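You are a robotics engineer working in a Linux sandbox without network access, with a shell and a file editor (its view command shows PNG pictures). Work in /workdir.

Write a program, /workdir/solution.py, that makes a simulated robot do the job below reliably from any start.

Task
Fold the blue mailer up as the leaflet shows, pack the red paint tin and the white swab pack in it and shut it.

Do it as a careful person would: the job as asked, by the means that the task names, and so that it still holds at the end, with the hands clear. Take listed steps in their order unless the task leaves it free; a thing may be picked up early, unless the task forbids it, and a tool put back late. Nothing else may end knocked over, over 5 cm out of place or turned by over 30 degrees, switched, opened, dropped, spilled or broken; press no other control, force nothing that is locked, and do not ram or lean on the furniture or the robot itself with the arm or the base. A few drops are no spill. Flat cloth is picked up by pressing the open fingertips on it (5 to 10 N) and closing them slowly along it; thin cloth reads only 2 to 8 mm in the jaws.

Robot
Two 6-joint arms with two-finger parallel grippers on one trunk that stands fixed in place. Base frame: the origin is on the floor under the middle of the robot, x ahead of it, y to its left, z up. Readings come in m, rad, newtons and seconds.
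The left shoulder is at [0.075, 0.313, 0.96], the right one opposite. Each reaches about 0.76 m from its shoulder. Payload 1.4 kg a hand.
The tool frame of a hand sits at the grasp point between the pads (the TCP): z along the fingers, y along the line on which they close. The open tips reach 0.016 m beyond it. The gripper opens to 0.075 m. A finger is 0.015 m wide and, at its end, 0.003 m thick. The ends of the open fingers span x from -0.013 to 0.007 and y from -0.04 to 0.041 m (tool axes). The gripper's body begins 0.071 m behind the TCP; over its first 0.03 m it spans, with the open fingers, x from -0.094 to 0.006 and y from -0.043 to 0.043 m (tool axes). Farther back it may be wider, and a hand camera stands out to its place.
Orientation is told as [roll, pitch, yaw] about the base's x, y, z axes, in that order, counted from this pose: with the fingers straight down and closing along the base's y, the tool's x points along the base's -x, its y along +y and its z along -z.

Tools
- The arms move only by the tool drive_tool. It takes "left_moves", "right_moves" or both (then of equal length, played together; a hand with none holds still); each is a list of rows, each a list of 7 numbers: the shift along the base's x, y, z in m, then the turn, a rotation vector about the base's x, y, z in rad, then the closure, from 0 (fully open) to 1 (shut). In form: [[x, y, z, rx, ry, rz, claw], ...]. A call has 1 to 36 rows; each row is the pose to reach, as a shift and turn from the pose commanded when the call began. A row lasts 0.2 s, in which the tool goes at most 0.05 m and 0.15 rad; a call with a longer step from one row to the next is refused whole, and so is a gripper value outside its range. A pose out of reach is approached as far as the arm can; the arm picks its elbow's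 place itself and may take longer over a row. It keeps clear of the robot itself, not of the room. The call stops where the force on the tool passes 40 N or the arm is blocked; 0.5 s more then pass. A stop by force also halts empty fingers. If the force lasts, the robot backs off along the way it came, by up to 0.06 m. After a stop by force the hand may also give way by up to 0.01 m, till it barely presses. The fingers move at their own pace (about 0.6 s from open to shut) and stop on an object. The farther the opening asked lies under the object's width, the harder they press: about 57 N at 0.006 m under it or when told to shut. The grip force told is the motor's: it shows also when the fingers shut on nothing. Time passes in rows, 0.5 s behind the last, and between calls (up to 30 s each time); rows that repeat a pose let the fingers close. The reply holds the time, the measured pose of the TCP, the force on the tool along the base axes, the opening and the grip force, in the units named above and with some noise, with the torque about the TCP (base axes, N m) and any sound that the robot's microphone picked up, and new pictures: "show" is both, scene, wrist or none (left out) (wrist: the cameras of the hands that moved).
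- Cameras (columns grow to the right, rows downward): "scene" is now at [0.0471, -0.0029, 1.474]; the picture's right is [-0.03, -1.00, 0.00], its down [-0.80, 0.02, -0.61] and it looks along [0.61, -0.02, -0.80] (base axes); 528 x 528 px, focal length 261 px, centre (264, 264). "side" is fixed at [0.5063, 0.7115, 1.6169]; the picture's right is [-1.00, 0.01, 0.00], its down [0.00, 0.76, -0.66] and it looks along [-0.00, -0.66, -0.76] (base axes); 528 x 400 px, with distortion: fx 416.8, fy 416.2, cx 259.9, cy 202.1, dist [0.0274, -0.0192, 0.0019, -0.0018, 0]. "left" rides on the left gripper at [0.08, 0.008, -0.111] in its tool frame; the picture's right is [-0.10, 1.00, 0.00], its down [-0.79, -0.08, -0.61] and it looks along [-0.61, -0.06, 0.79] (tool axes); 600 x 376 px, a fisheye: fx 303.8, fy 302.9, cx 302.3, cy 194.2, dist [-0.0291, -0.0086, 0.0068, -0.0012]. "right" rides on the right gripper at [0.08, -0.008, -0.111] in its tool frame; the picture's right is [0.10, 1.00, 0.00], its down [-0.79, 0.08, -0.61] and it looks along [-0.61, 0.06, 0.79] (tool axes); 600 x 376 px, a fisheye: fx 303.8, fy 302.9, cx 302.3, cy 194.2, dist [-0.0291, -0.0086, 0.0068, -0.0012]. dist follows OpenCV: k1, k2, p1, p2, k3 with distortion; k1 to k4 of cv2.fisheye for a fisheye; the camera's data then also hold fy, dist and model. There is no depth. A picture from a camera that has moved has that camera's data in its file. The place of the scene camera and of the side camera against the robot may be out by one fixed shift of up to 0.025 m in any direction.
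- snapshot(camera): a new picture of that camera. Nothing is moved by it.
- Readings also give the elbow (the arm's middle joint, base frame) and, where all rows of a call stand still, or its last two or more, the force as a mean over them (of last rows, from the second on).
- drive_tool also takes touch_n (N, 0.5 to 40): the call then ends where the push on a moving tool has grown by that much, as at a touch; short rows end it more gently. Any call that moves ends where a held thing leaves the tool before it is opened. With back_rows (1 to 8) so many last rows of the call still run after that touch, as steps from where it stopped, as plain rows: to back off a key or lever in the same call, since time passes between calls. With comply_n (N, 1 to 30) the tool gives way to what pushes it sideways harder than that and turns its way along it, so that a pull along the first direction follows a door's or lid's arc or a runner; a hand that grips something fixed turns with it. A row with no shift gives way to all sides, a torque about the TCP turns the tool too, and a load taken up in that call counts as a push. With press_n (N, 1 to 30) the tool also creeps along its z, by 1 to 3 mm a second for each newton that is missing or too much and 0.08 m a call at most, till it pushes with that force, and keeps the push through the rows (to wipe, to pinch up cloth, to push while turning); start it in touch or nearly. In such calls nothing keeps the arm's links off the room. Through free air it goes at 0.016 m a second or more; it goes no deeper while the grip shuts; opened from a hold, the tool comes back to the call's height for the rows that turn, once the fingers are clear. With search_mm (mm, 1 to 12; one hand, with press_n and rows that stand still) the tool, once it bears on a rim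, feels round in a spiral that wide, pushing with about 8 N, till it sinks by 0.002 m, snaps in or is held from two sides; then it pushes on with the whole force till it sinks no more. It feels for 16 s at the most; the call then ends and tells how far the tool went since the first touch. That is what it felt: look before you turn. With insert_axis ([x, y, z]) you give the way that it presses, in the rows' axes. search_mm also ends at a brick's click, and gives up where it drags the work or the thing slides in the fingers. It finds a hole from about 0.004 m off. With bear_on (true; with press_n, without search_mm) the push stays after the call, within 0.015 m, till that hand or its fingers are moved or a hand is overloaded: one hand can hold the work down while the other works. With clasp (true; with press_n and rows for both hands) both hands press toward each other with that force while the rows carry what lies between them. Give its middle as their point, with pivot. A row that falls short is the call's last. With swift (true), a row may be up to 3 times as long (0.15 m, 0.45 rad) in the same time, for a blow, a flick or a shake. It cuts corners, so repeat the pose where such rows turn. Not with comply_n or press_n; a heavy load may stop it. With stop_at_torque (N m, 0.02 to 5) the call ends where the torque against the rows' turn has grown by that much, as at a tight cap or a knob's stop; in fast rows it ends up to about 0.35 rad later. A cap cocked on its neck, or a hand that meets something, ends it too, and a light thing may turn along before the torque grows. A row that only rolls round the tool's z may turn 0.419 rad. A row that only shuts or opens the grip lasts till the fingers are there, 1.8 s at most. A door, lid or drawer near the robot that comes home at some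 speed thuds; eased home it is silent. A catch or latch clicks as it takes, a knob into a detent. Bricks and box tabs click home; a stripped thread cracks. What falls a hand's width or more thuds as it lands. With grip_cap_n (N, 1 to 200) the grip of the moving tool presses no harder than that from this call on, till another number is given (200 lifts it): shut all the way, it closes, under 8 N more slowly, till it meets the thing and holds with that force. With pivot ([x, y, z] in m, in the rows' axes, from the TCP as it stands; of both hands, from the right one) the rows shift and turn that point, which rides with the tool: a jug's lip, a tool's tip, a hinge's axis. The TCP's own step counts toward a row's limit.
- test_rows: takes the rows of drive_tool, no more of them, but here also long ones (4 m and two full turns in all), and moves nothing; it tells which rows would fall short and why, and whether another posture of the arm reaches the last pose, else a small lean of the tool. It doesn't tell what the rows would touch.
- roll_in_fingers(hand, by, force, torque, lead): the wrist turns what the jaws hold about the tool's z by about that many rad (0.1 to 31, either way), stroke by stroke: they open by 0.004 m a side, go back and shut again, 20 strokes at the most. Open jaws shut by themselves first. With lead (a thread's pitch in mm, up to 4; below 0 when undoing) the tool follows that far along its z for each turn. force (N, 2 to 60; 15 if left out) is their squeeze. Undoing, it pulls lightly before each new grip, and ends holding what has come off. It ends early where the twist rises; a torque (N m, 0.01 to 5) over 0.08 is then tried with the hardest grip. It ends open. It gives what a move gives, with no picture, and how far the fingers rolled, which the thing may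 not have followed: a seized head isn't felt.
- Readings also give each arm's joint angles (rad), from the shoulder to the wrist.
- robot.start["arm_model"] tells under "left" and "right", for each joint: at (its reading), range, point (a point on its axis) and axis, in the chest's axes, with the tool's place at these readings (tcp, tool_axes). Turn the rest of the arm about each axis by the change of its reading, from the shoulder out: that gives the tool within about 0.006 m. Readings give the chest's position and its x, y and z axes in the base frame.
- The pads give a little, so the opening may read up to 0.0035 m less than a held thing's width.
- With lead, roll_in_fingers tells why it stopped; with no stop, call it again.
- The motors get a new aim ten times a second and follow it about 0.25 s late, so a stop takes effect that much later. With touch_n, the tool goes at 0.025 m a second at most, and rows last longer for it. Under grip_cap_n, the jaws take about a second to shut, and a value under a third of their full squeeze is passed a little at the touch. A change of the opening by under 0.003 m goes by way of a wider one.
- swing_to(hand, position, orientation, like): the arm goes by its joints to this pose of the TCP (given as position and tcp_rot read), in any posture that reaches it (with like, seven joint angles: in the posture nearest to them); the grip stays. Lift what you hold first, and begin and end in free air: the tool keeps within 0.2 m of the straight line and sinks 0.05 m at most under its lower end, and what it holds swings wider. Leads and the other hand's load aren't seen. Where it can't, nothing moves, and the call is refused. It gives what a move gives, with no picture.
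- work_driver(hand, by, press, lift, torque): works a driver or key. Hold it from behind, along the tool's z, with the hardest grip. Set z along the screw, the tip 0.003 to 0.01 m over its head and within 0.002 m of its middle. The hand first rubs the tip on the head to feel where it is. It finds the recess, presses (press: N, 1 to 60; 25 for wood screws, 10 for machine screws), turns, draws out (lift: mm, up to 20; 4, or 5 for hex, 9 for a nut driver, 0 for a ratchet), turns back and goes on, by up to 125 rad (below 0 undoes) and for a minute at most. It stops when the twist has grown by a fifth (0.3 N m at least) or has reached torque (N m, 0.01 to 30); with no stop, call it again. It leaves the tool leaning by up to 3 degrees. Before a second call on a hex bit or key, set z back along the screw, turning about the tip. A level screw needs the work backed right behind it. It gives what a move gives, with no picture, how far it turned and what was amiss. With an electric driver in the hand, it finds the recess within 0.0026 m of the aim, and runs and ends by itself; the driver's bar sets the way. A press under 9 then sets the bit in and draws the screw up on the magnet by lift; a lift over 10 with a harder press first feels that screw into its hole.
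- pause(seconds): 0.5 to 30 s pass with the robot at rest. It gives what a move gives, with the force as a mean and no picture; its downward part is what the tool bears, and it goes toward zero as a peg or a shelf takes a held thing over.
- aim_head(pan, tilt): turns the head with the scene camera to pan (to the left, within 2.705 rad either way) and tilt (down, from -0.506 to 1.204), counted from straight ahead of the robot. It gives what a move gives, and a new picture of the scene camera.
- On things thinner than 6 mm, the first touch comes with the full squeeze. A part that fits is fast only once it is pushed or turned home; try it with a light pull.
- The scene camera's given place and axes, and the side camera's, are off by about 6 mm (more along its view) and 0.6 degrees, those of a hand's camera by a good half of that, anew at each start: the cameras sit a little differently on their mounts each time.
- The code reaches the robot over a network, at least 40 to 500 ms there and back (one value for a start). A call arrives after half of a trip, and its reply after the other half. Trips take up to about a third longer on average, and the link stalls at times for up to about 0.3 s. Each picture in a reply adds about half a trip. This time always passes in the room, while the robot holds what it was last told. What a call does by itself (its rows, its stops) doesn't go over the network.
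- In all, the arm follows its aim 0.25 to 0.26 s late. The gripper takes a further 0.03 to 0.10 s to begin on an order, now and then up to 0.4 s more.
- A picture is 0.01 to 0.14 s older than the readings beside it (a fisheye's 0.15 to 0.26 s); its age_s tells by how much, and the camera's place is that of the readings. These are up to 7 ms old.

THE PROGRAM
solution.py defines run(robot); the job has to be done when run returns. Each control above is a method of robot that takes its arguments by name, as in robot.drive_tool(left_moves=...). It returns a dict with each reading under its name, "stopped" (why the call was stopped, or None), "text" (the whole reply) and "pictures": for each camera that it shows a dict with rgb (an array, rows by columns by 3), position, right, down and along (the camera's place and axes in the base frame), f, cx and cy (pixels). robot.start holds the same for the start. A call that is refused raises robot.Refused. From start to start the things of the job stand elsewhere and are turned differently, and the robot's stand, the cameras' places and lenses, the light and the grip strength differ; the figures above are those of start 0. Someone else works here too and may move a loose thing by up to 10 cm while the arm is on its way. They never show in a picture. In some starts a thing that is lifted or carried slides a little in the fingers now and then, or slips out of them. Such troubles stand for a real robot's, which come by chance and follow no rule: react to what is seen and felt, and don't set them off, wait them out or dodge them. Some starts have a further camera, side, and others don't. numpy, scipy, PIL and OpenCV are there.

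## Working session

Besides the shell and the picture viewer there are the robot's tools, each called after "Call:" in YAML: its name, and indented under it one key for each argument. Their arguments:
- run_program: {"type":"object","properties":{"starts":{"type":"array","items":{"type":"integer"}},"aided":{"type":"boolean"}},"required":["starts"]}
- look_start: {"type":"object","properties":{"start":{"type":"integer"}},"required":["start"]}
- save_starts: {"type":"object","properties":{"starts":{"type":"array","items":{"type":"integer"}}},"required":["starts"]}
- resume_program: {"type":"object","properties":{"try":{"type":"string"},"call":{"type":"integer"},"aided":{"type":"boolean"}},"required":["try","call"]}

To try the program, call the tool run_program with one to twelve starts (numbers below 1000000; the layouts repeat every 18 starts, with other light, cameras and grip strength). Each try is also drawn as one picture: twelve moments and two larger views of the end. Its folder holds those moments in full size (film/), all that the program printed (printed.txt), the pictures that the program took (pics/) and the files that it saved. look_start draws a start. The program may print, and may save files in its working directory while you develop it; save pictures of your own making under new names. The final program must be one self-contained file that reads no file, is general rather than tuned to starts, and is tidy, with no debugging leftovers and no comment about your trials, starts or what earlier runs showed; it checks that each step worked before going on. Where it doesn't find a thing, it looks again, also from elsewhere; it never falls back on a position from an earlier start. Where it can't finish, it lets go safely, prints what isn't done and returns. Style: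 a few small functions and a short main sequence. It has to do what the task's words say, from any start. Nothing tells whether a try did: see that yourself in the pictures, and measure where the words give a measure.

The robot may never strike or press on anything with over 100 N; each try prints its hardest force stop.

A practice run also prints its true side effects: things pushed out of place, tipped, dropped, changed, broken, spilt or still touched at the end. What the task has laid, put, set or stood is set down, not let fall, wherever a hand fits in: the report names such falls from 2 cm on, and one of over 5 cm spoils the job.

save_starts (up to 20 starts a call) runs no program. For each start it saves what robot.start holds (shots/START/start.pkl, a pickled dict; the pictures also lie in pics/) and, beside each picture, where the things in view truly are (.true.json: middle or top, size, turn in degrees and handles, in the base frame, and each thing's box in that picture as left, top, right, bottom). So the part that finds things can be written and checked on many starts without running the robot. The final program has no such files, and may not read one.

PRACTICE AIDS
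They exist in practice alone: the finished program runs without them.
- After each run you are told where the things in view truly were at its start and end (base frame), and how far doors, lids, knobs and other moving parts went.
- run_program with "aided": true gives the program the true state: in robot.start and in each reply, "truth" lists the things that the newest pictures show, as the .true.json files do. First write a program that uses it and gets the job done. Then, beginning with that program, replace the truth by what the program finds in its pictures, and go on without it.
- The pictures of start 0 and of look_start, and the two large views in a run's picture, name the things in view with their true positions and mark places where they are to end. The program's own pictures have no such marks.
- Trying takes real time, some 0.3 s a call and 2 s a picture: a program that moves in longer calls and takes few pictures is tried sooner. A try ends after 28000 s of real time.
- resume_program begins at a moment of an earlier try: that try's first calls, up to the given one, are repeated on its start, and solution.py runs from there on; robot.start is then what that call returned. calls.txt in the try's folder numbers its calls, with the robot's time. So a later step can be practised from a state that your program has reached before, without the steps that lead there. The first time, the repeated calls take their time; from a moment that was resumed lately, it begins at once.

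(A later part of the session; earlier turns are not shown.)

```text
truly, at the start (base frame, m): blue mailer middle [0.344, -0.004, 0.741], turned -76.0 degrees; red paint tin middle [0.382, 0.308, 0.749], turned 156.0 degrees; blue mailer inside top [0.348, -0.003, 0.743], turned -76.0 degrees; white swab pack middle [0.27, -0.332, 0.75], turned -10.0 degrees; blue mailer left wall top middle [0.303, 0.157, 0.741], turned to 0.0 degrees (shut 90.0, open 0.0); blue mailer left inner wall middle [0.294, 0.192, 0.741], turned to 0.0 degrees (shut 90.0, open 0.0); blue mailer right wall top middle [0.385, -0.166, 0.741], turned to 0.0 degrees (shut 90.0, open 0.0); blue mailer right inner wall middle [0.394, -0.2, 0.741], turned to 0.0 degrees (shut 90.0, open 0.0); blue mailer right outer wall middle [0.376, -0.131, 0.741], turned to -0.0 degrees (shut 90.0, open 0.0); blue mailer left back ear middle [0.402, 0.135, 0.741], turned to 0.0 degrees (shut 90.0, open 0.0); blue mailer left outer wall middle [0.312, 0.123, 0.741], turned to -0.0 degrees (shut 90.0, open 0.0); blue mailer right front ear middle [0.287, -0.144, 0.741], turned to -0.0 degrees (shut 90.0, open 0.0); blue mailer right back ear middle [0.461, -0.1, 0.741], turned to 0.0 degrees (shut 90.0, open 0.0); blue mailer left lid wing middle [0.493, 0.148, 0.741], turned to 0.0 degrees (shut 90.0, open 0.0); blue mailer left front ear middle [0.227, 0.091, 0.741], turned to -0.0 degrees (shut 90.0, open 0.0); blue mailer front wall middle [0.256, -0.027, 0.741], turned to 0.0 degrees (shut 90.0, open 0.0)
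truly, at the end (base frame, m): blue mailer middle [0.485, 0.059, 0.741], turned -67.0 degrees; red paint tin middle [0.452, 0.321, 0.749], turned 180.0 degrees; blue mailer inside top [0.489, 0.06, 0.743], turned -67.0 degrees; white swab pack middle [0.459, -0.314, 0.75], turned 0.0 degrees; blue mailer left inner wall middle [0.407, 0.245, 0.742], turned to -0.1 degrees (shut 90.0, open 0.0); blue mailer right inner wall middle [0.563, -0.128, 0.742], turned to -0.0 degrees (shut 90.0, open 0.0); blue mailer left wall top middle [0.421, 0.213, 0.742], turned to 0.3 degrees (shut 90.0, open 0.0); blue mailer right wall top middle [0.55, -0.095, 0.742], turned to -0.0 degrees (shut 90.0, open 0.0); blue mailer left outer wall middle [0.434, 0.18, 0.742], turned to 0.0 degrees (shut 90.0, open 0.0); blue mailer right outer wall middle [0.536, -0.062, 0.742], turned to 0.2 degrees (shut 90.0, open 0.0); blue mailer left back ear middle [0.498, 0.167, 0.782], turned to 89.9 degrees (shut 90.0, open 0.0); blue mailer left front ear middle [0.384, 0.122, 0.781], turned to 84.7 degrees (shut 90.0, open 0.0); blue mailer right front ear middle [0.459, -0.058, 0.781], turned to 83.9 degrees (shut 90.0, open 0.0); blue mailer right back ear middle [0.573, -0.01, 0.782], turned to 85.4 degrees (shut 90.0, open 0.0); blue mailer left lid wing middle [0.56, 0.211, 0.844], turned to 0.1 degrees (shut 90.0, open 0.0); blue mailer right lid wing middle [0.637, 0.004, 0.849], turned to 24.7 degrees (shut 90.0, open 0.0)
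truly, parts that move: blue mailer left wall top turns from 90 (shut) to 0 (open) degrees: 0 at the start, 0 to 1.5 on the way, 0.3 at the end; blue mailer left inner wall turns from 90 (shut) to 0 (open) degrees: 0 at the start, -0.1 to 0 on the way, -0.1 at the end; blue mailer right wall top turns from 90 (shut) to 0 (open) degrees: 0 at the start, 0 to 0.1 on the way, -0 at the end; blue mailer right inner wall turns from 90 (shut) to 0 (open) degrees: 0 at the start, 0 to 0.1 on the way, -0 at the end; blue mailer right outer wall turns from 90 (shut) to 0 (open) degrees: -0 at the start, -0 to 0.4 on the way, 0.2 at the end; blue mailer left back ear turns from 90 (shut) to 0 (open) degrees: 0 at the start, -5.3 to 172 on the way, 89.9 at the end; blue mailer left outer wall turns from 90 (shut) to 0 (open) degrees: -0 at the start, -0.1 to 0.6 on the way, 0 at the end; blue mailer right front ear turns from 90 (shut) to 0 (open) degrees: -0 at the start, -0 to 171.1 on the way, 83.9 at the end
Not done: the left side wall is not locked

start 50: the program ran to its end; ended at 724 s after 427 calls; force stops 0; side effects: kit box on the floor; kit swabs on the floor; picture: runs/083_start50/film.png
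truly, at the start (base frame, m): blue mailer middle [0.465, -0.042, 0.741], turned -116.0 degrees; red paint tin middle [0.669, 0.195, 0.749], turned 139.0 degrees; blue mailer inside top [0.469, -0.044, 0.743], turned -116.0 degrees; white swab pack middle [0.633, -0.44, 0.75], turned -149.0 degrees; sponge middle [0.6, 0.76, 0.926]; measuring jug middle [0.72, 0.6, 0.982], turned 100.0 degrees; blue mailer right inner wall middle [0.377, -0.224, 0.741], turned to 0.0 degrees (shut 90.0, open 0.0); top sink unit drawer middle [0.647, 0.731, 0.787], slid to 0.0 (shut 0.0, open 0.475); blue mailer right wall top middle [0.392, -0.192, 0.741], turned to 0.0 degrees (shut 90.0, open 0.0); blue mailer left front ear middle [0.437, 0.106, 0.741], turned to -0.0 degrees (shut 90.0, open 0.0); blue mailer left inner wall middle [0.553, 0.14, 0.741], turned to 0.0 degrees (shut 90.0, open 0.0)
truly, at the end (base frame, m): blue mailer inside top [0.436, -0.07, 0.064], turned -79.0 degrees; white swab pack middle [0.289, -0.088, 0.01], turned -102.0 degrees
truly, parts that move: blue mailer right inner wall turns from 90 (shut) to 0 (open) degrees: 0 at the start, 0 to 111.2 on the way, 92.3 at the end; top sink unit drawer slides from 0 (shut) to 475 (open) mm: 0 at the start, 0 to 0 on the way, 0 at the end; blue mailer right wall top turns from 90 (shut) to 0 (open) degrees: 0 at the start, -0.1 to 90.7 on the way, 87.1 at the end; blue mailer left front ear turns from 90 (shut) to 0 (open) degrees: -0 at the start, -1.7 to 161.6 on the way, 89.5 at the end; blue mailer left inner wall turns from 90 (shut) to 0 (open) degrees: 0 at the start, 0 to 105.6 on the way, 92.7 at the end; blue mailer right outer wall turns from 90 (shut) to 0 (open) degrees: -0 at the start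, -0 to 90.7 on the way, 89.5 at the end; blue mailer right back ear turns from 90 (shut) to 0 (open) degrees: 0 at the start, -4.4 to 171.9 on the way, 89.5 at the end; blue mailer right front ear turns from 90 (shut) to 0 (open) degrees: -0 at the start, -3.6 to 171.9 on the way, 89.5 at the end

start 35: the program ran to its end; ended at 645 s after 362 calls; force stops 0; side effects: none; picture: runs/083_start35/film.png
truly, at the start (base frame, m): blue mailer middle [0.404, -0.054, 0.741], turned -72.0 degrees; red paint tin middle [0.49, 0.293, 0.749], turned 42.0 degrees; blue mailer inside top [0.408, -0.052, 0.743], turned -72.0 degrees; white swab pack middle [0.534, -0.421, 0.75], turned 75.0 degrees; blue mailer left inner wall middle [0.341, 0.138, 0.741], turned to 0.0 degrees (shut 90.0, open 0.0); blue mailer left wall top middle [0.352, 0.105, 0.741], turned to 0.0 degrees (shut 90.0, open 0.0); blue mailer left outer wall middle [0.363, 0.071, 0.741], turned to -0.0 degrees (shut 90.0, open 0.0); blue mailer left front ear middle [0.281, 0.034, 0.741], turned to -0.0 degrees (shut 90.0, open 0.0); blue mailer left back ear middle [0.452, 0.09, 0.741], turned to 0.0 degrees (shut 90.0, open 0.0); blue mailer front wall middle [0.317, -0.082, 0.741], turned to 0.0 degrees (shut 90.0, open 0.0); blue mailer left lid wing middle [0.543, 0.108, 0.741], turned to 0.0 degrees (shut 90.0, open 0.0); blue mailer back wall middle [0.491, -0.025, 0.741], turned to -0.0 degrees (shut 90.0, open 0.0); blue mailer lid middle [0.577, 0.003, 0.741], turned to -0.0 degrees (shut 90.0, open 0.0); blue mailer right front ear middle [0.356, -0.197, 0.741], turned to -0.0 degrees (shut 90.0, open 0.0); blue mailer right outer wall middle [0.445, -0.178,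 0.741], turned to -0.0 degrees (shut 90.0, open 0.0); blue mailer right back ear middle [0.527, -0.141, 0.741], turned to 0.0 degrees (shut 90.0, open 0.0)
truly, at the end (base frame, m): blue mailer left wall top middle [0.393, 0.096, 0.807], turned to 86.3 degrees (shut 90.0, open 0.0); blue mailer left outer wall middle [0.393, 0.099, 0.774], turned to 89.6 degrees (shut 90.0, open 0.0); blue mailer left front ear middle [0.357, 0.098, 0.775], turned to 89.5 degrees (shut 90.0, open 0.0); blue mailer left inner wall middle [0.393, 0.092, 0.775], turned to 93.1 degrees (shut 90.0, open 0.0); blue mailer left lid wing middle [0.396, 0.087, 0.78], turned to 91.2 degrees (shut 90.0, open 0.0); blue mailer right wall top middle [0.382, -0.094, 0.807], turned to 87.7 degrees (shut 90.0, open 0.0); blue mailer right outer wall middle [0.382, -0.097, 0.774], turned to 89.6 degrees (shut 90.0, open 0.0); blue mailer right lid wing middle [0.386, -0.086, 0.78], turned to 90.4 degrees (shut 90.0, open 0.0); blue mailer right inner wall middle [0.382, -0.09, 0.775], turned to 91.7 degrees (shut 90.0, open 0.0); blue mailer right front ear middle [0.346, -0.092, 0.775], turned to 89.6 degrees (shut 90.0, open 0.0); blue mailer lid middle [0.391, 0.001, 0.804], turned to 94.0 degrees (shut 90.0, open 0.0); blue mailer tuck flap middle [0.333, 0.004, 0.773], turned to 85.2 degrees (shut 90.0, open 0.0); blue mailer front wall middle [0.325, 0.005, 0.774], turned to 83.9 degrees (shut 90.0, open 0.0); blue mailer back wall middle [0.447, -0.002, 0.774], turned to 88.3 degrees (shut 90.0, open 0.0)
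truly, parts that move: blue mailer left inner wall turns from 90 (shut) to 0 (open) degrees: 0 at the start, 0 to 112.5 on the way, 93.1 at the end; blue mailer left wall top turns from 90 (shut) to 0 (open) degrees: 0 at the start, 0 to 95.7 on the way, 86.3 at the end; blue mailer left outer wall turns from 90 (shut) to 0 (open) degrees: -0 at the start, -0.1 to 90.4 on the way, 89.6 at the end; blue mailer left front ear turns from 90 (shut) to 0 (open) degrees: -0 at the start, -0 to 158.7 on the way, 89.5 at the end; blue mailer left back ear turns from 90 (shut) to 0 (open) degrees: 0 at the start, -5.1 to 172 on the way, 89.5 at the end; blue mailer front wall turns from 90 (shut) to 0 (open) degrees: 0 at the start, 0 to 90.2 on the way, 83.9 at the end; blue mailer left lid wing turns from 90 (shut) to 0 (open) degrees: 0 at the start, 0 to 167.7 on the way, 91.2 at the end; blue mailer back wall turns from 90 (shut) to 0 (open) degrees: -0 at the start, -0 to 138.8 on the way, 88.3 at the end
```

```bash
cd /workdir; python3 /tmp/sh.py 083_start{6,18,26,31,20,21,41,50,35} 2>&1 | cut -c1-100; grep -h WEDGE runs/083_start6/out.txt | head -6
```

```text
### 083_start6
b86 l62 t45  rear a=72 off=13  front s=1 off=0 gap 75 pitch -21 F [-2.1  3.5 -5.5]
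b86 l65 t45  rear a=74 off=5  front s=1 off=-1 gap 75 pitch -23 F [-3.2  8.  -6.6]
b86 l73 t45  rear a=74 off=7  front s=-0 off=0 gap 75 pitch -15 F [-4.6  8.5 -8.1]
b86 l80 t45  rear a=73 off=8  front s=0 off=1 gap 75 pitch -8 F [-5.5  9.7 -8. ]
b86 l87 t43  rear a=72 off=10  front s=-0 off=2 gap 75 pitch -0 F [-5.  10.2 -6. ]
b86 l87 t40  rear a=71 off=9  front s=1 off=3 gap 75 pitch -0 F [-2.1  1.1 -3.1]
b86 l87 t38  rear a=19 off=4  front s=18 off=7 gap 40 pitch 8 F [-0.4 -0.8 -1.5]
b86 l91 t15  rear a=12 off=1  front s=8 off=0 gap 20 pitch 7 F [ -3.7   3.9 -12.2]
### 083_start18
b86 l61 t44  rear a=71 off=14  front s=1 off=1 gap 75 pitch -21 F [-1.6  3.6 -5.7]
b86 l65 t44  rear a=74 off=9  front s=-2 off=0 gap 75 pitch -22 F [-2.2  8.2 -6.4]
b86 l72 t44  rear a=74 off=9  front s=-1 off=1 gap 75 pitch -16 F [-3.8  8.6 -8.4]
b86 l80 t44  rear a=73 off=8  front s=-2 off=2 gap 75 pitch -9 F [-4.   9.5 -7.8]
b86 l87 t44  rear a=74 off=10  front s=-3 off=2 gap 75 pitch -1 F [-4.3 10.1 -7.2]
b86 l87 t44  rear a=71 off=10  front s=-0 off=4 gap 75 pitch -2 F [-1.5  1.1 -2.9]
b86 l85 t40  rear a=19 off=3  front s=19 off=6 gap 40 pitch 8 F [-0.9  0.  -3.4]
b86 l92 t13  rear a=13 off=3  front s=6 off=2 gap 20 pitch 7 F [ -3.1   3.8 -12.9]
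### 083_start26
b86 l56 t62  rear a=66 off=8  front s=12 off=-1 gap 75 pitch -22 F [-2.2  4.4 -6.3]
b86 l59 t76  rear a=71 off=1  front s=12 off=-2 gap 75 pitch -23 F [-2.   8.7 -6.3]
b86 l66 t76  rear a=69 off=2  front s=12 off=-0 gap 75 pitch -16 F [-3.   8.9 -8. ]
b86 l74 t76  rear a=69 off=2  front s=12 off=1 gap 75 pitch -9 F [-3.4  9.7 -6.7]
b86 l80 t67  rear a=67 off=6  front s=10 off=1 gap 75 pitch -1 F [-4.7 11.1 -7.8]
b86 l82 t60  rear a=66 off=6  front s=11 off=-0 gap 75 pitch 1 F [-6.  12.4 -9.6]
b86 l85 t52  rear a=65 off=3  front s=10 off=2 gap 75 pitch -1 F [-1.6  2.  -2.6]
b86 l83 t46  rear a=21 off=0  front s=19 off=3 gap 40 pitch 8 F [-0.7 -0.4 -3.2]
b86 l90 t20  rear a=12 off=-1  front s=8 off=-2 gap 20 pitch 7 F [ -3.1   3.8 -12.9]
### 083_start31
b89 l53 t69  rear a=66 off=7  front s=12 off=2 gap 75 pitch -23 F [-2.2  5.1 -7. ]
b89 l57 t82  rear a=70 off=3  front s=9 off=1 gap 75 pitch -24 F [-1.9  9.2 -7.1]
b89 l64 t82  rear a=70 off=3  front s=10 off=1 gap 75 pitch -16 F [-2.8  9.2 -7.7]
b89 l72 t82  rear a=70 off=4  front s=7 off=2 gap 75 pitch -9 F [-3.6  9.6 -7.7]
b89 l78 t70  rear a=68 off=5  front s=9 off=2 gap 75 pitch -2 F [-4.4 10.8 -7.9]
b89 l80 t64  rear a=66 off=7  front s=9 off=2 gap 75 pitch 1 F [-5.3 11.8 -9.5]
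b89 l82 t56  rear a=65 off=3  front s=10 off=3 gap 75 pitch -1 F [-1.6  1.9 -1.9]
b89 l82 t51  rear a=22 off=2  front s=16 off=6 gap 40 pitch 8 F [-0.3 -0.7 -2.6]
b89 l87 t27  rear a=13 off=0  front s=7 off=-0 gap 20 pitch 7 F [ -3.    3.4 -13.7]
### 083_start20
b84 l62 t66  rear a=61 off=-1  front s=19 off=4 gap 75 pitch -22 F [-0.4  5.1  0.2]
b84 l65 t72  rear a=66 off=2  front s=11 off=3 gap 75 pitch -22 F [-0.4  8.8 -1. ]
b84 l74 t72  rear a=65 off=3  front s=11 off=4 gap 75 pitch -13 F [-0.7  8.6 -0.8]
b84 l80 t68  rear a=62 off=3  front s=15 off=4 gap 75 pitch -4 F [-1.2  8.9 -0.1]
b84 l83 t59  rear a=60 off=6  front s=16 off=3 gap 75 pitch 2 F [-2.6 10.  -2.2]
b84 l87 t47  rear a=58 off=2  front s=16 off=4 gap 75 pitch -0 F [0.9 0.6 4.9]
b84 l89 t36  rear a=16 off=-0  front s=24 off=4 gap 40 pitch 9 F [-0.1 -1.1 -2.4]
b84 l94 t10  rear a=6 off=3  front s=14 off=2 gap 20 pitch 8 F [ -2.9   4.2 -16.1]
### 083_start21
b86 l52 t84  rear a=65 off=3  front s=21 off=2 gap 75 pitch -22 F [-1.8  4.2 -5.8]
b86 l52 t106  rear a=75 off=1  front s=23 off=1 gap 75 pitch -22 F [-1.5  7.8 -6. ]
b86 l60 t106  rear a=75 off=2  front s=20 off=1 gap 75 pitch -15 F [-2.4  7.9 -7.4]
b86 l66 t106  rear a=75 off=3  front s=20 off=0 gap 75 pitch -9 F [-3.3  9.  -7.8]
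b86 l72 t106  rear a=74 off=2  front s=21 off=1 gap 75 pitch -3 F [-3.5  9.5 -7.2]
b86 l77 t106  rear a=74 off=3  front s=21 off=1 gap 75 pitch 2 F [-4.4 10.5 -7.5]
b86 l77 t104  rear a=71 off=3  front s=20 off=3 gap 75 pitch 2 F [-1.2  0.6 -2.3]
b86 l74 t117  rear a=40 off=-0  front s=19 off=3 gap 42 pitch 11 F [-0.2 -1.8 -3.6]
b84 l84 t138  rear a=46 off=19  front s=11 off=-24 gap 25 pitch 16 F [ -4.4   2.3 -19. ]
### 083_start41
b84 l55 t77  rear a=64 off=1  front s=22 off=1 gap 75 pitch -23 F [-1.5  4.2 -6.4]
b84 l55 t99  rear a=72 off=0  front s=21 off=1 gap 75 pitch -23 F [-1.1  8.1 -6.9]
b84 l61 t102  rear a=73 off=0  front s=22 off=1 gap 75 pitch -16 F [-1.8  7.9 -8.3]
b84 l68 t102  rear a=73 off=2  front s=21 off=1 gap 75 pitch -9 F [-2.2  8.8 -7.5]
b84 l74 t105  rear a=73 off=2  front s=21 off=2 gap 75 pitch -2 F [-2.4  9.4 -6.6]
b84 l80 t105  rear a=73 off=2  front s=20 off=2 gap 75 pitch 3 F [-2.8 10.  -6.5]
b84 l80 t92  rear a=68 off=1  front s=21 off=3 gap 75 pitch 3 F [-0.9  0.9 -2.8]
b84 l82 t92  rear a=30 off=-2  front s=15 off=6 gap 40 pitch 9 F [-0.2 -1.  -2.6]
b84 l97 t82  rear a=16 off=-1  front s=2 off=2 gap 20 pitch 7 F [-0.9  1.8 -8.8]
### 083_start50
b84 l59 t60  rear a=64 off=9  front s=12 off=2 gap 75 pitch -22 F [-2.2  4.6 -6.9]
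b84 l65 t60  rear a=68 off=1  front s=9 off=1 gap 75 pitch -24 F [-2.2  9.2 -6.9]
b84 l74 t60  rear a=67 off=2  front s=8 off=2 gap 75 pitch -15 F [-3.1  8.9 -7.2]
b84 l80 t60  rear a=66 off=5  front s=9 off=3 gap 75 pitch -6 F [-3.7  9.7 -7. ]
b84 l87 t45  rear a=71 off=13  front s=1 off=2 gap 75 pitch 2 F [-4.4 10.  -7. ]
b84 l89 t35  rear a=70 off=12  front s=2 off=1 gap 75 pitch 3 F [-4.6 10.6 -7.9]
b84 l89 t35  rear a=69 off=11  front s=4 off=2 gap 75 pitch 2 F [-1.1  0.5 -2.4]
b84 l85 t41  rear a=17 off=-1  front s=25 off=3 gap 40 pitch 8 F [-0.5 -0.6 -3. ]
b84 l92 t14  rear a=10 off=-0  front s=10 off=-2 gap 20 pitch 8 F [ -2.8   3.2 -12.6]
### 083_start35
b88 l52 t76  rear a=65 off=6  front s=15 off=1 gap 75 pitch -23 F [-2.5  4.7 -7.1]
b88 l52 t97  rear a=73 off=2  front s=18 off=-0 gap 75 pitch -23 F [-2.2  8.5 -7.2]
b88 l60 t97  rear a=72 off=3  front s=15 off=0 gap 75 pitch -17 F [-3.1  8.6 -8.6]
b88 l66 t97  rear a=73 off=4  front s=15 off=-0 gap 75 pitch -10 F [-3.6  9.4 -8.7]
b88 l72 t99  rear a=74 off=3  front s=15 off=-0 gap 75 pitch -4 F [-4.3 10.5 -8.8]
b88 l79 t99  rear a=74 off=4  front s=14 off=-1 gap 75 pitch 2 F [-4.5 11.1 -8. ]
b88 l79 t94  rear a=70 off=5  front s=13 off=2 gap 75 pitch 2 F [-1.8  1.6 -3.9]
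b88 l79 t94  rear a=33 off=2  front s=11 off=3 gap 40 pitch 9 F [-0.4 -1.3 -2.9]
b88 l94 t85  rear a=19 off=3  front s=-3 off=0 gap 20 pitch 8 F [-1.   1.7 -8.3]
WEDGE 47 48 0 [ 9.7 -3.  -1.3]
WEDGE 55 56 -1 [12.3 -2.1  0.2]
WEDGE 63 63 -1 [13.  -1.8  0.6]
WEDGE 70 69 -1 [12.1 -1.8  0.8]
WEDGE 47 49 0 [ 9.9 -0.7 -3.9]
WEDGE 56 57 -1 [16.5  0.4 -2.8]
```

```bash
cd /workdir; wc -l dev/*.py; cat dev/main.py
```

```text
    15 dev/build.py
     7 dev/build0.py
    42 dev/cal.py
    41 dev/cal2.py
    22 dev/cal3.py
    22 dev/cal4.py
    24 dev/cam.py
   674 dev/core.py
    95 dev/devx.py
    78 dev/dry.py
    20 dev/e1.py
    24 dev/e10.py
    15 dev/e11.py
    19 dev/e12.py
     7 dev/e13.py
    27 dev/e14.py
    22 dev/e15.py
    25 dev/e16.py
    39 dev/e17.py
     9 dev/e18.py
    11 dev/e19.py
    12 dev/e2.py
    12 dev/e20.py
    12 dev/e21.py
    15 dev/e22.py
     8 dev/e23.py
    10 dev/e24.py
     5 dev/e25.py
    13 dev/e26.py
     5 dev/e27.py
    17 dev/e28.py
    12 dev/e29.py
    14 dev/e3.py
     4 dev/e30.py
    28 dev/e31.py
     3 dev/e32.py
    17 dev/e4.py
    10 dev/e5.py
    11 dev/e6.py
     5 dev/e7.py
    18 dev/e8.py
    16 dev/e9.py
    49 dev/fit0.py
    17 dev/fric.py
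    33 dev/kin.py
   146 dev/lib0.py
   198 dev/main.py
    23 dev/mon.py
    22 dev/offl.py
    12 dev/ov.py
    72 dev/post.py
   880 dev/steps.py
    16 dev/stiff.py
    18 dev/t1.py
     8 dev/t2.py
     7 dev/t3.py
  2986 total

# ---------------------------------------------------------------- main sequence

def withdraw(worker):
    """Let go of the mailer, draw both hands back along their fingers and put them aside."""
    for name in sorted(HANDS, key=lambda name: name == worker.holder):
        way = worker.here(name, TIP)
        way = way.but(place=worker.tip(name), force=np.zeros(3), gap=min(OPEN, worker.arms[name].width + 14))
        back = way.moved(*(10 * UP - 70 * way.hand[:, 2]))
        for path in ([way], [back, back.moved(SIDE[name] * 60, 0, 20)], sided(name, [ASIDE])):
            with contextlib.suppress(Mishap):
                worker.move(speed=15, hold=1, grip_cap_n=200, **{name: path})
    worker.holder = None
    worker.settle()


def attempt(worker, failure, step, *args, tries=4):
    """Make a step again until it has worked."""
    for _ in range(tries):
        try:
            if step(worker, *args):
                return
            worker.p('AGAIN', failure)
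        except Mishap as mishap:
            worker.p('MISHAP', mishap)
            withdraw(worker)
            angles = worker.belief.angles()
            review(worker, *HANDS, shift=10, yaw=5, expected={crease: angles[crease] for crease in worker.loose})
    raise Trouble(failure)


def hold_by(worker, name):
    """This hand takes the mailer by its front wall and brings it to the work place."""
    if worker.holder != name:
        take_hold(worker, name)
        review(worker, OTHER[name])
        anchor(worker, name)
        carry(worker)


def lay_out(worker):
    if not find_blank(worker):
        raise Trouble('the mailer is not to be seen')
    x, y = worker.belief.mean[Belief.POSE[:2]]
    worker.place = np.clip(350, x - 70, x), np.clip(y, -115, 0)
    worker.move(**both([Way((200, 10, 215), tool(20, 10, 0), OPEN)]))
    calibrate(worker)
    for name, item in zip(HANDS, ITEMS):
        attempt(worker, f'the {item} is not laid aside', park, name, item)
        worker.move(**{name: lookout(name, 190, 80)}, hold=1)
    review(worker, *HANDS)


def raise_wing(worker):
    worker.loose = ['right wing']
    slide(worker)
    squeeze_wing(worker)
    slide(worker, 40)
    return worker.belief.angles()['right wing'] > 5


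def raise_back_wall(worker):
    angles = worker.belief.angles()
    if angles['back'] < 15 and angles['right wing'] < 15:
        attempt(worker, "the lid's wing is not raised", raise_wing, tries=8)
    worker.loose = ['back', 'right wing']
    if angles['back'] < 15:
        lift_lid(worker)
    overbend_back_wall(worker, angles['back'] >= 15)
    return review(worker, *HANDS, shift=5, expected={'back': 65, 'right wing': 28})['back'] > 48


def raise_front_wall(worker):
    worker.loose = ['back', 'base', 'front']
    if worker.belief.angles()['base'] < 40:
        if worker.belief.angles()['back'] < 45:
            attempt(worker, 'the back wall is not raised', raise_back_wall)
        if distance(worker) < 298:
            shove(worker, 310 - distance(worker))
        topple(worker, 'left')
        if review(worker, *HANDS, shift=6, yaw=3, expected={'back': 62, 'base': 62})['base'] < 40:
            return False
    stand_front_wall(worker, 'left')
    worker.place = max(350, worker.place[0]), worker.place[1]
    carry(worker)
    go(worker, 'right', [ASIDE], hold=1)
    review(worker, 'right', shift=0, yaw=0, expected={'back': 60})
    return True


def fold_ears(worker, name, again=()):
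    """Fold in those ears of a side that are not in yet, and those of the walls named."""
    ears = {wall: f'{name} {wall} ear' for wall in ('back', 'front')}
    worker.loose = ['back', 'front', *ears.values()]
    hold_by(worker, OTHER[name])
    due = [wall for wall, ear in ears.items() if worker.belief.angles()[ear] <= 55 or wall in again]
    for wall in due:
        fold_ear(worker, name, wall)
    worker.belief.expect('back', worker.belief.angles()['back'], 5)
    angles = review(worker, name, shift=4, expected={ears[wall]: 88 for wall in due})
    anchor(worker, worker.holder)
    carry(worker)
    return all(angles[ear] > 55 for ear in ears.values())


def clear_wing(worker, name):
    worker.loose = ['front', name + ' wing']
    hold_by(worker, OTHER[name])
    for _ in range(3):
        if open_wing(worker, name):
            return


def roll_side(worker, name, first):
    if locked(worker, name):
        return True
    if worker.belief.angles()[name + ' outer'] > 47:
        raise Trouble(f'the {name} side wall has sprung open')
    clear_wing(worker, name)
    if not first:
        attempt(worker, f'the {name} ears are not folded in', fold_ears, name, ['front'])
    worker.loose = ['back', 'front', name + ' outer']
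    get_under_side(worker, name)
    if first:
        prebend_side(worker, name)
        turn_over_propped(worker, name)
    else:
        turn_over(worker, name)
    lock_side(worker, name)
    if not locked(worker, name):
        raise Mishap('the tabs have not clicked')
    review(worker, name, yaw=1)
    return True


def make_room(worker):
    """Bring the open box to where it is packed, and let go of it."""
    clear_wing(worker, 'right')
    worker.loose = []
    x, y = worker.place
    worker.place = max(380, x), min(0, y + 50)
    carry(worker)
    release_front(worker)
    review(worker, *HANDS, yaw=1)
    worker.move(**both([AWAY]))
    return True


def fold_lid_wing(worker, name, stiff):
    worker.loose = ['lid', name + ' wing']
    hold_by(worker, OTHER[name])
    fold_wing(worker, name, stiff)
    return review(worker, name, shift=0, yaw=0, expected={name + ' wing': 60}, spread=28)[name + ' wing'] > 78


def fold_tuck_flap(worker):
    worker.loose = ['lid', 'tuck']
    hold_by(worker, 'right')
    fold_tuck(worker, 'left')
    release_front(worker)
    crease_lid(worker, 'left')
    return review(worker, 'left', shift=5, expected={'lid': 22, 'tuck': 50}, spread=9)['tuck'] > 25


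def shut(worker):
    worker.loose = ['lid', 'tuck']
    shut_lid(worker)
    angles = review(worker, *HANDS, shift=5, expected={'lid': 78, 'tuck': 68})
    worker.snap('side')
    return angles['back'] + angles['lid'] > 163 and angles['tuck'] > 65


STEPS = (('the back wall is not raised', raise_back_wall),
         ('the front wall is not raised', raise_front_wall),
         ('the right ears are not folded in', fold_ears, 'right'),
         ('the left ears are not folded in', fold_ears, 'left'),
         ('the left side wall is not locked', roll_side, 'left', True),
         ('the right side wall is not locked', roll_side, 'right', False),
         ('the box is not ready for packing', make_room),
         ('the tin is not packed', pack, 'left', 'tin', 3),
         ('the swab pack is not packed', pack, 'right', 'swab pack', 22),
         ("the lid's right wing is not folded", fold_lid_wing, 'right', False),
         ("the lid's left wing is not folded", fold_lid_wing, 'left', True),
         ('the tuck flap is not folded', fold_tuck_flap),
         ('the lid is not shut', shut))


def run(robot):
    worker = Worker(robot)
    try:
        if not FIRST: lay_out(worker)
        for failure, *step in STEPS[max(0, FIRST - 1):LAST]:
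            worker.p('==', step[0].__name__, *step[1:])
            attempt(worker, failure, *step)
    except Trouble as trouble:
        worker.p('TROUBLE', trouble)
        print('Not done:', trouble)
        withdraw(worker)
```

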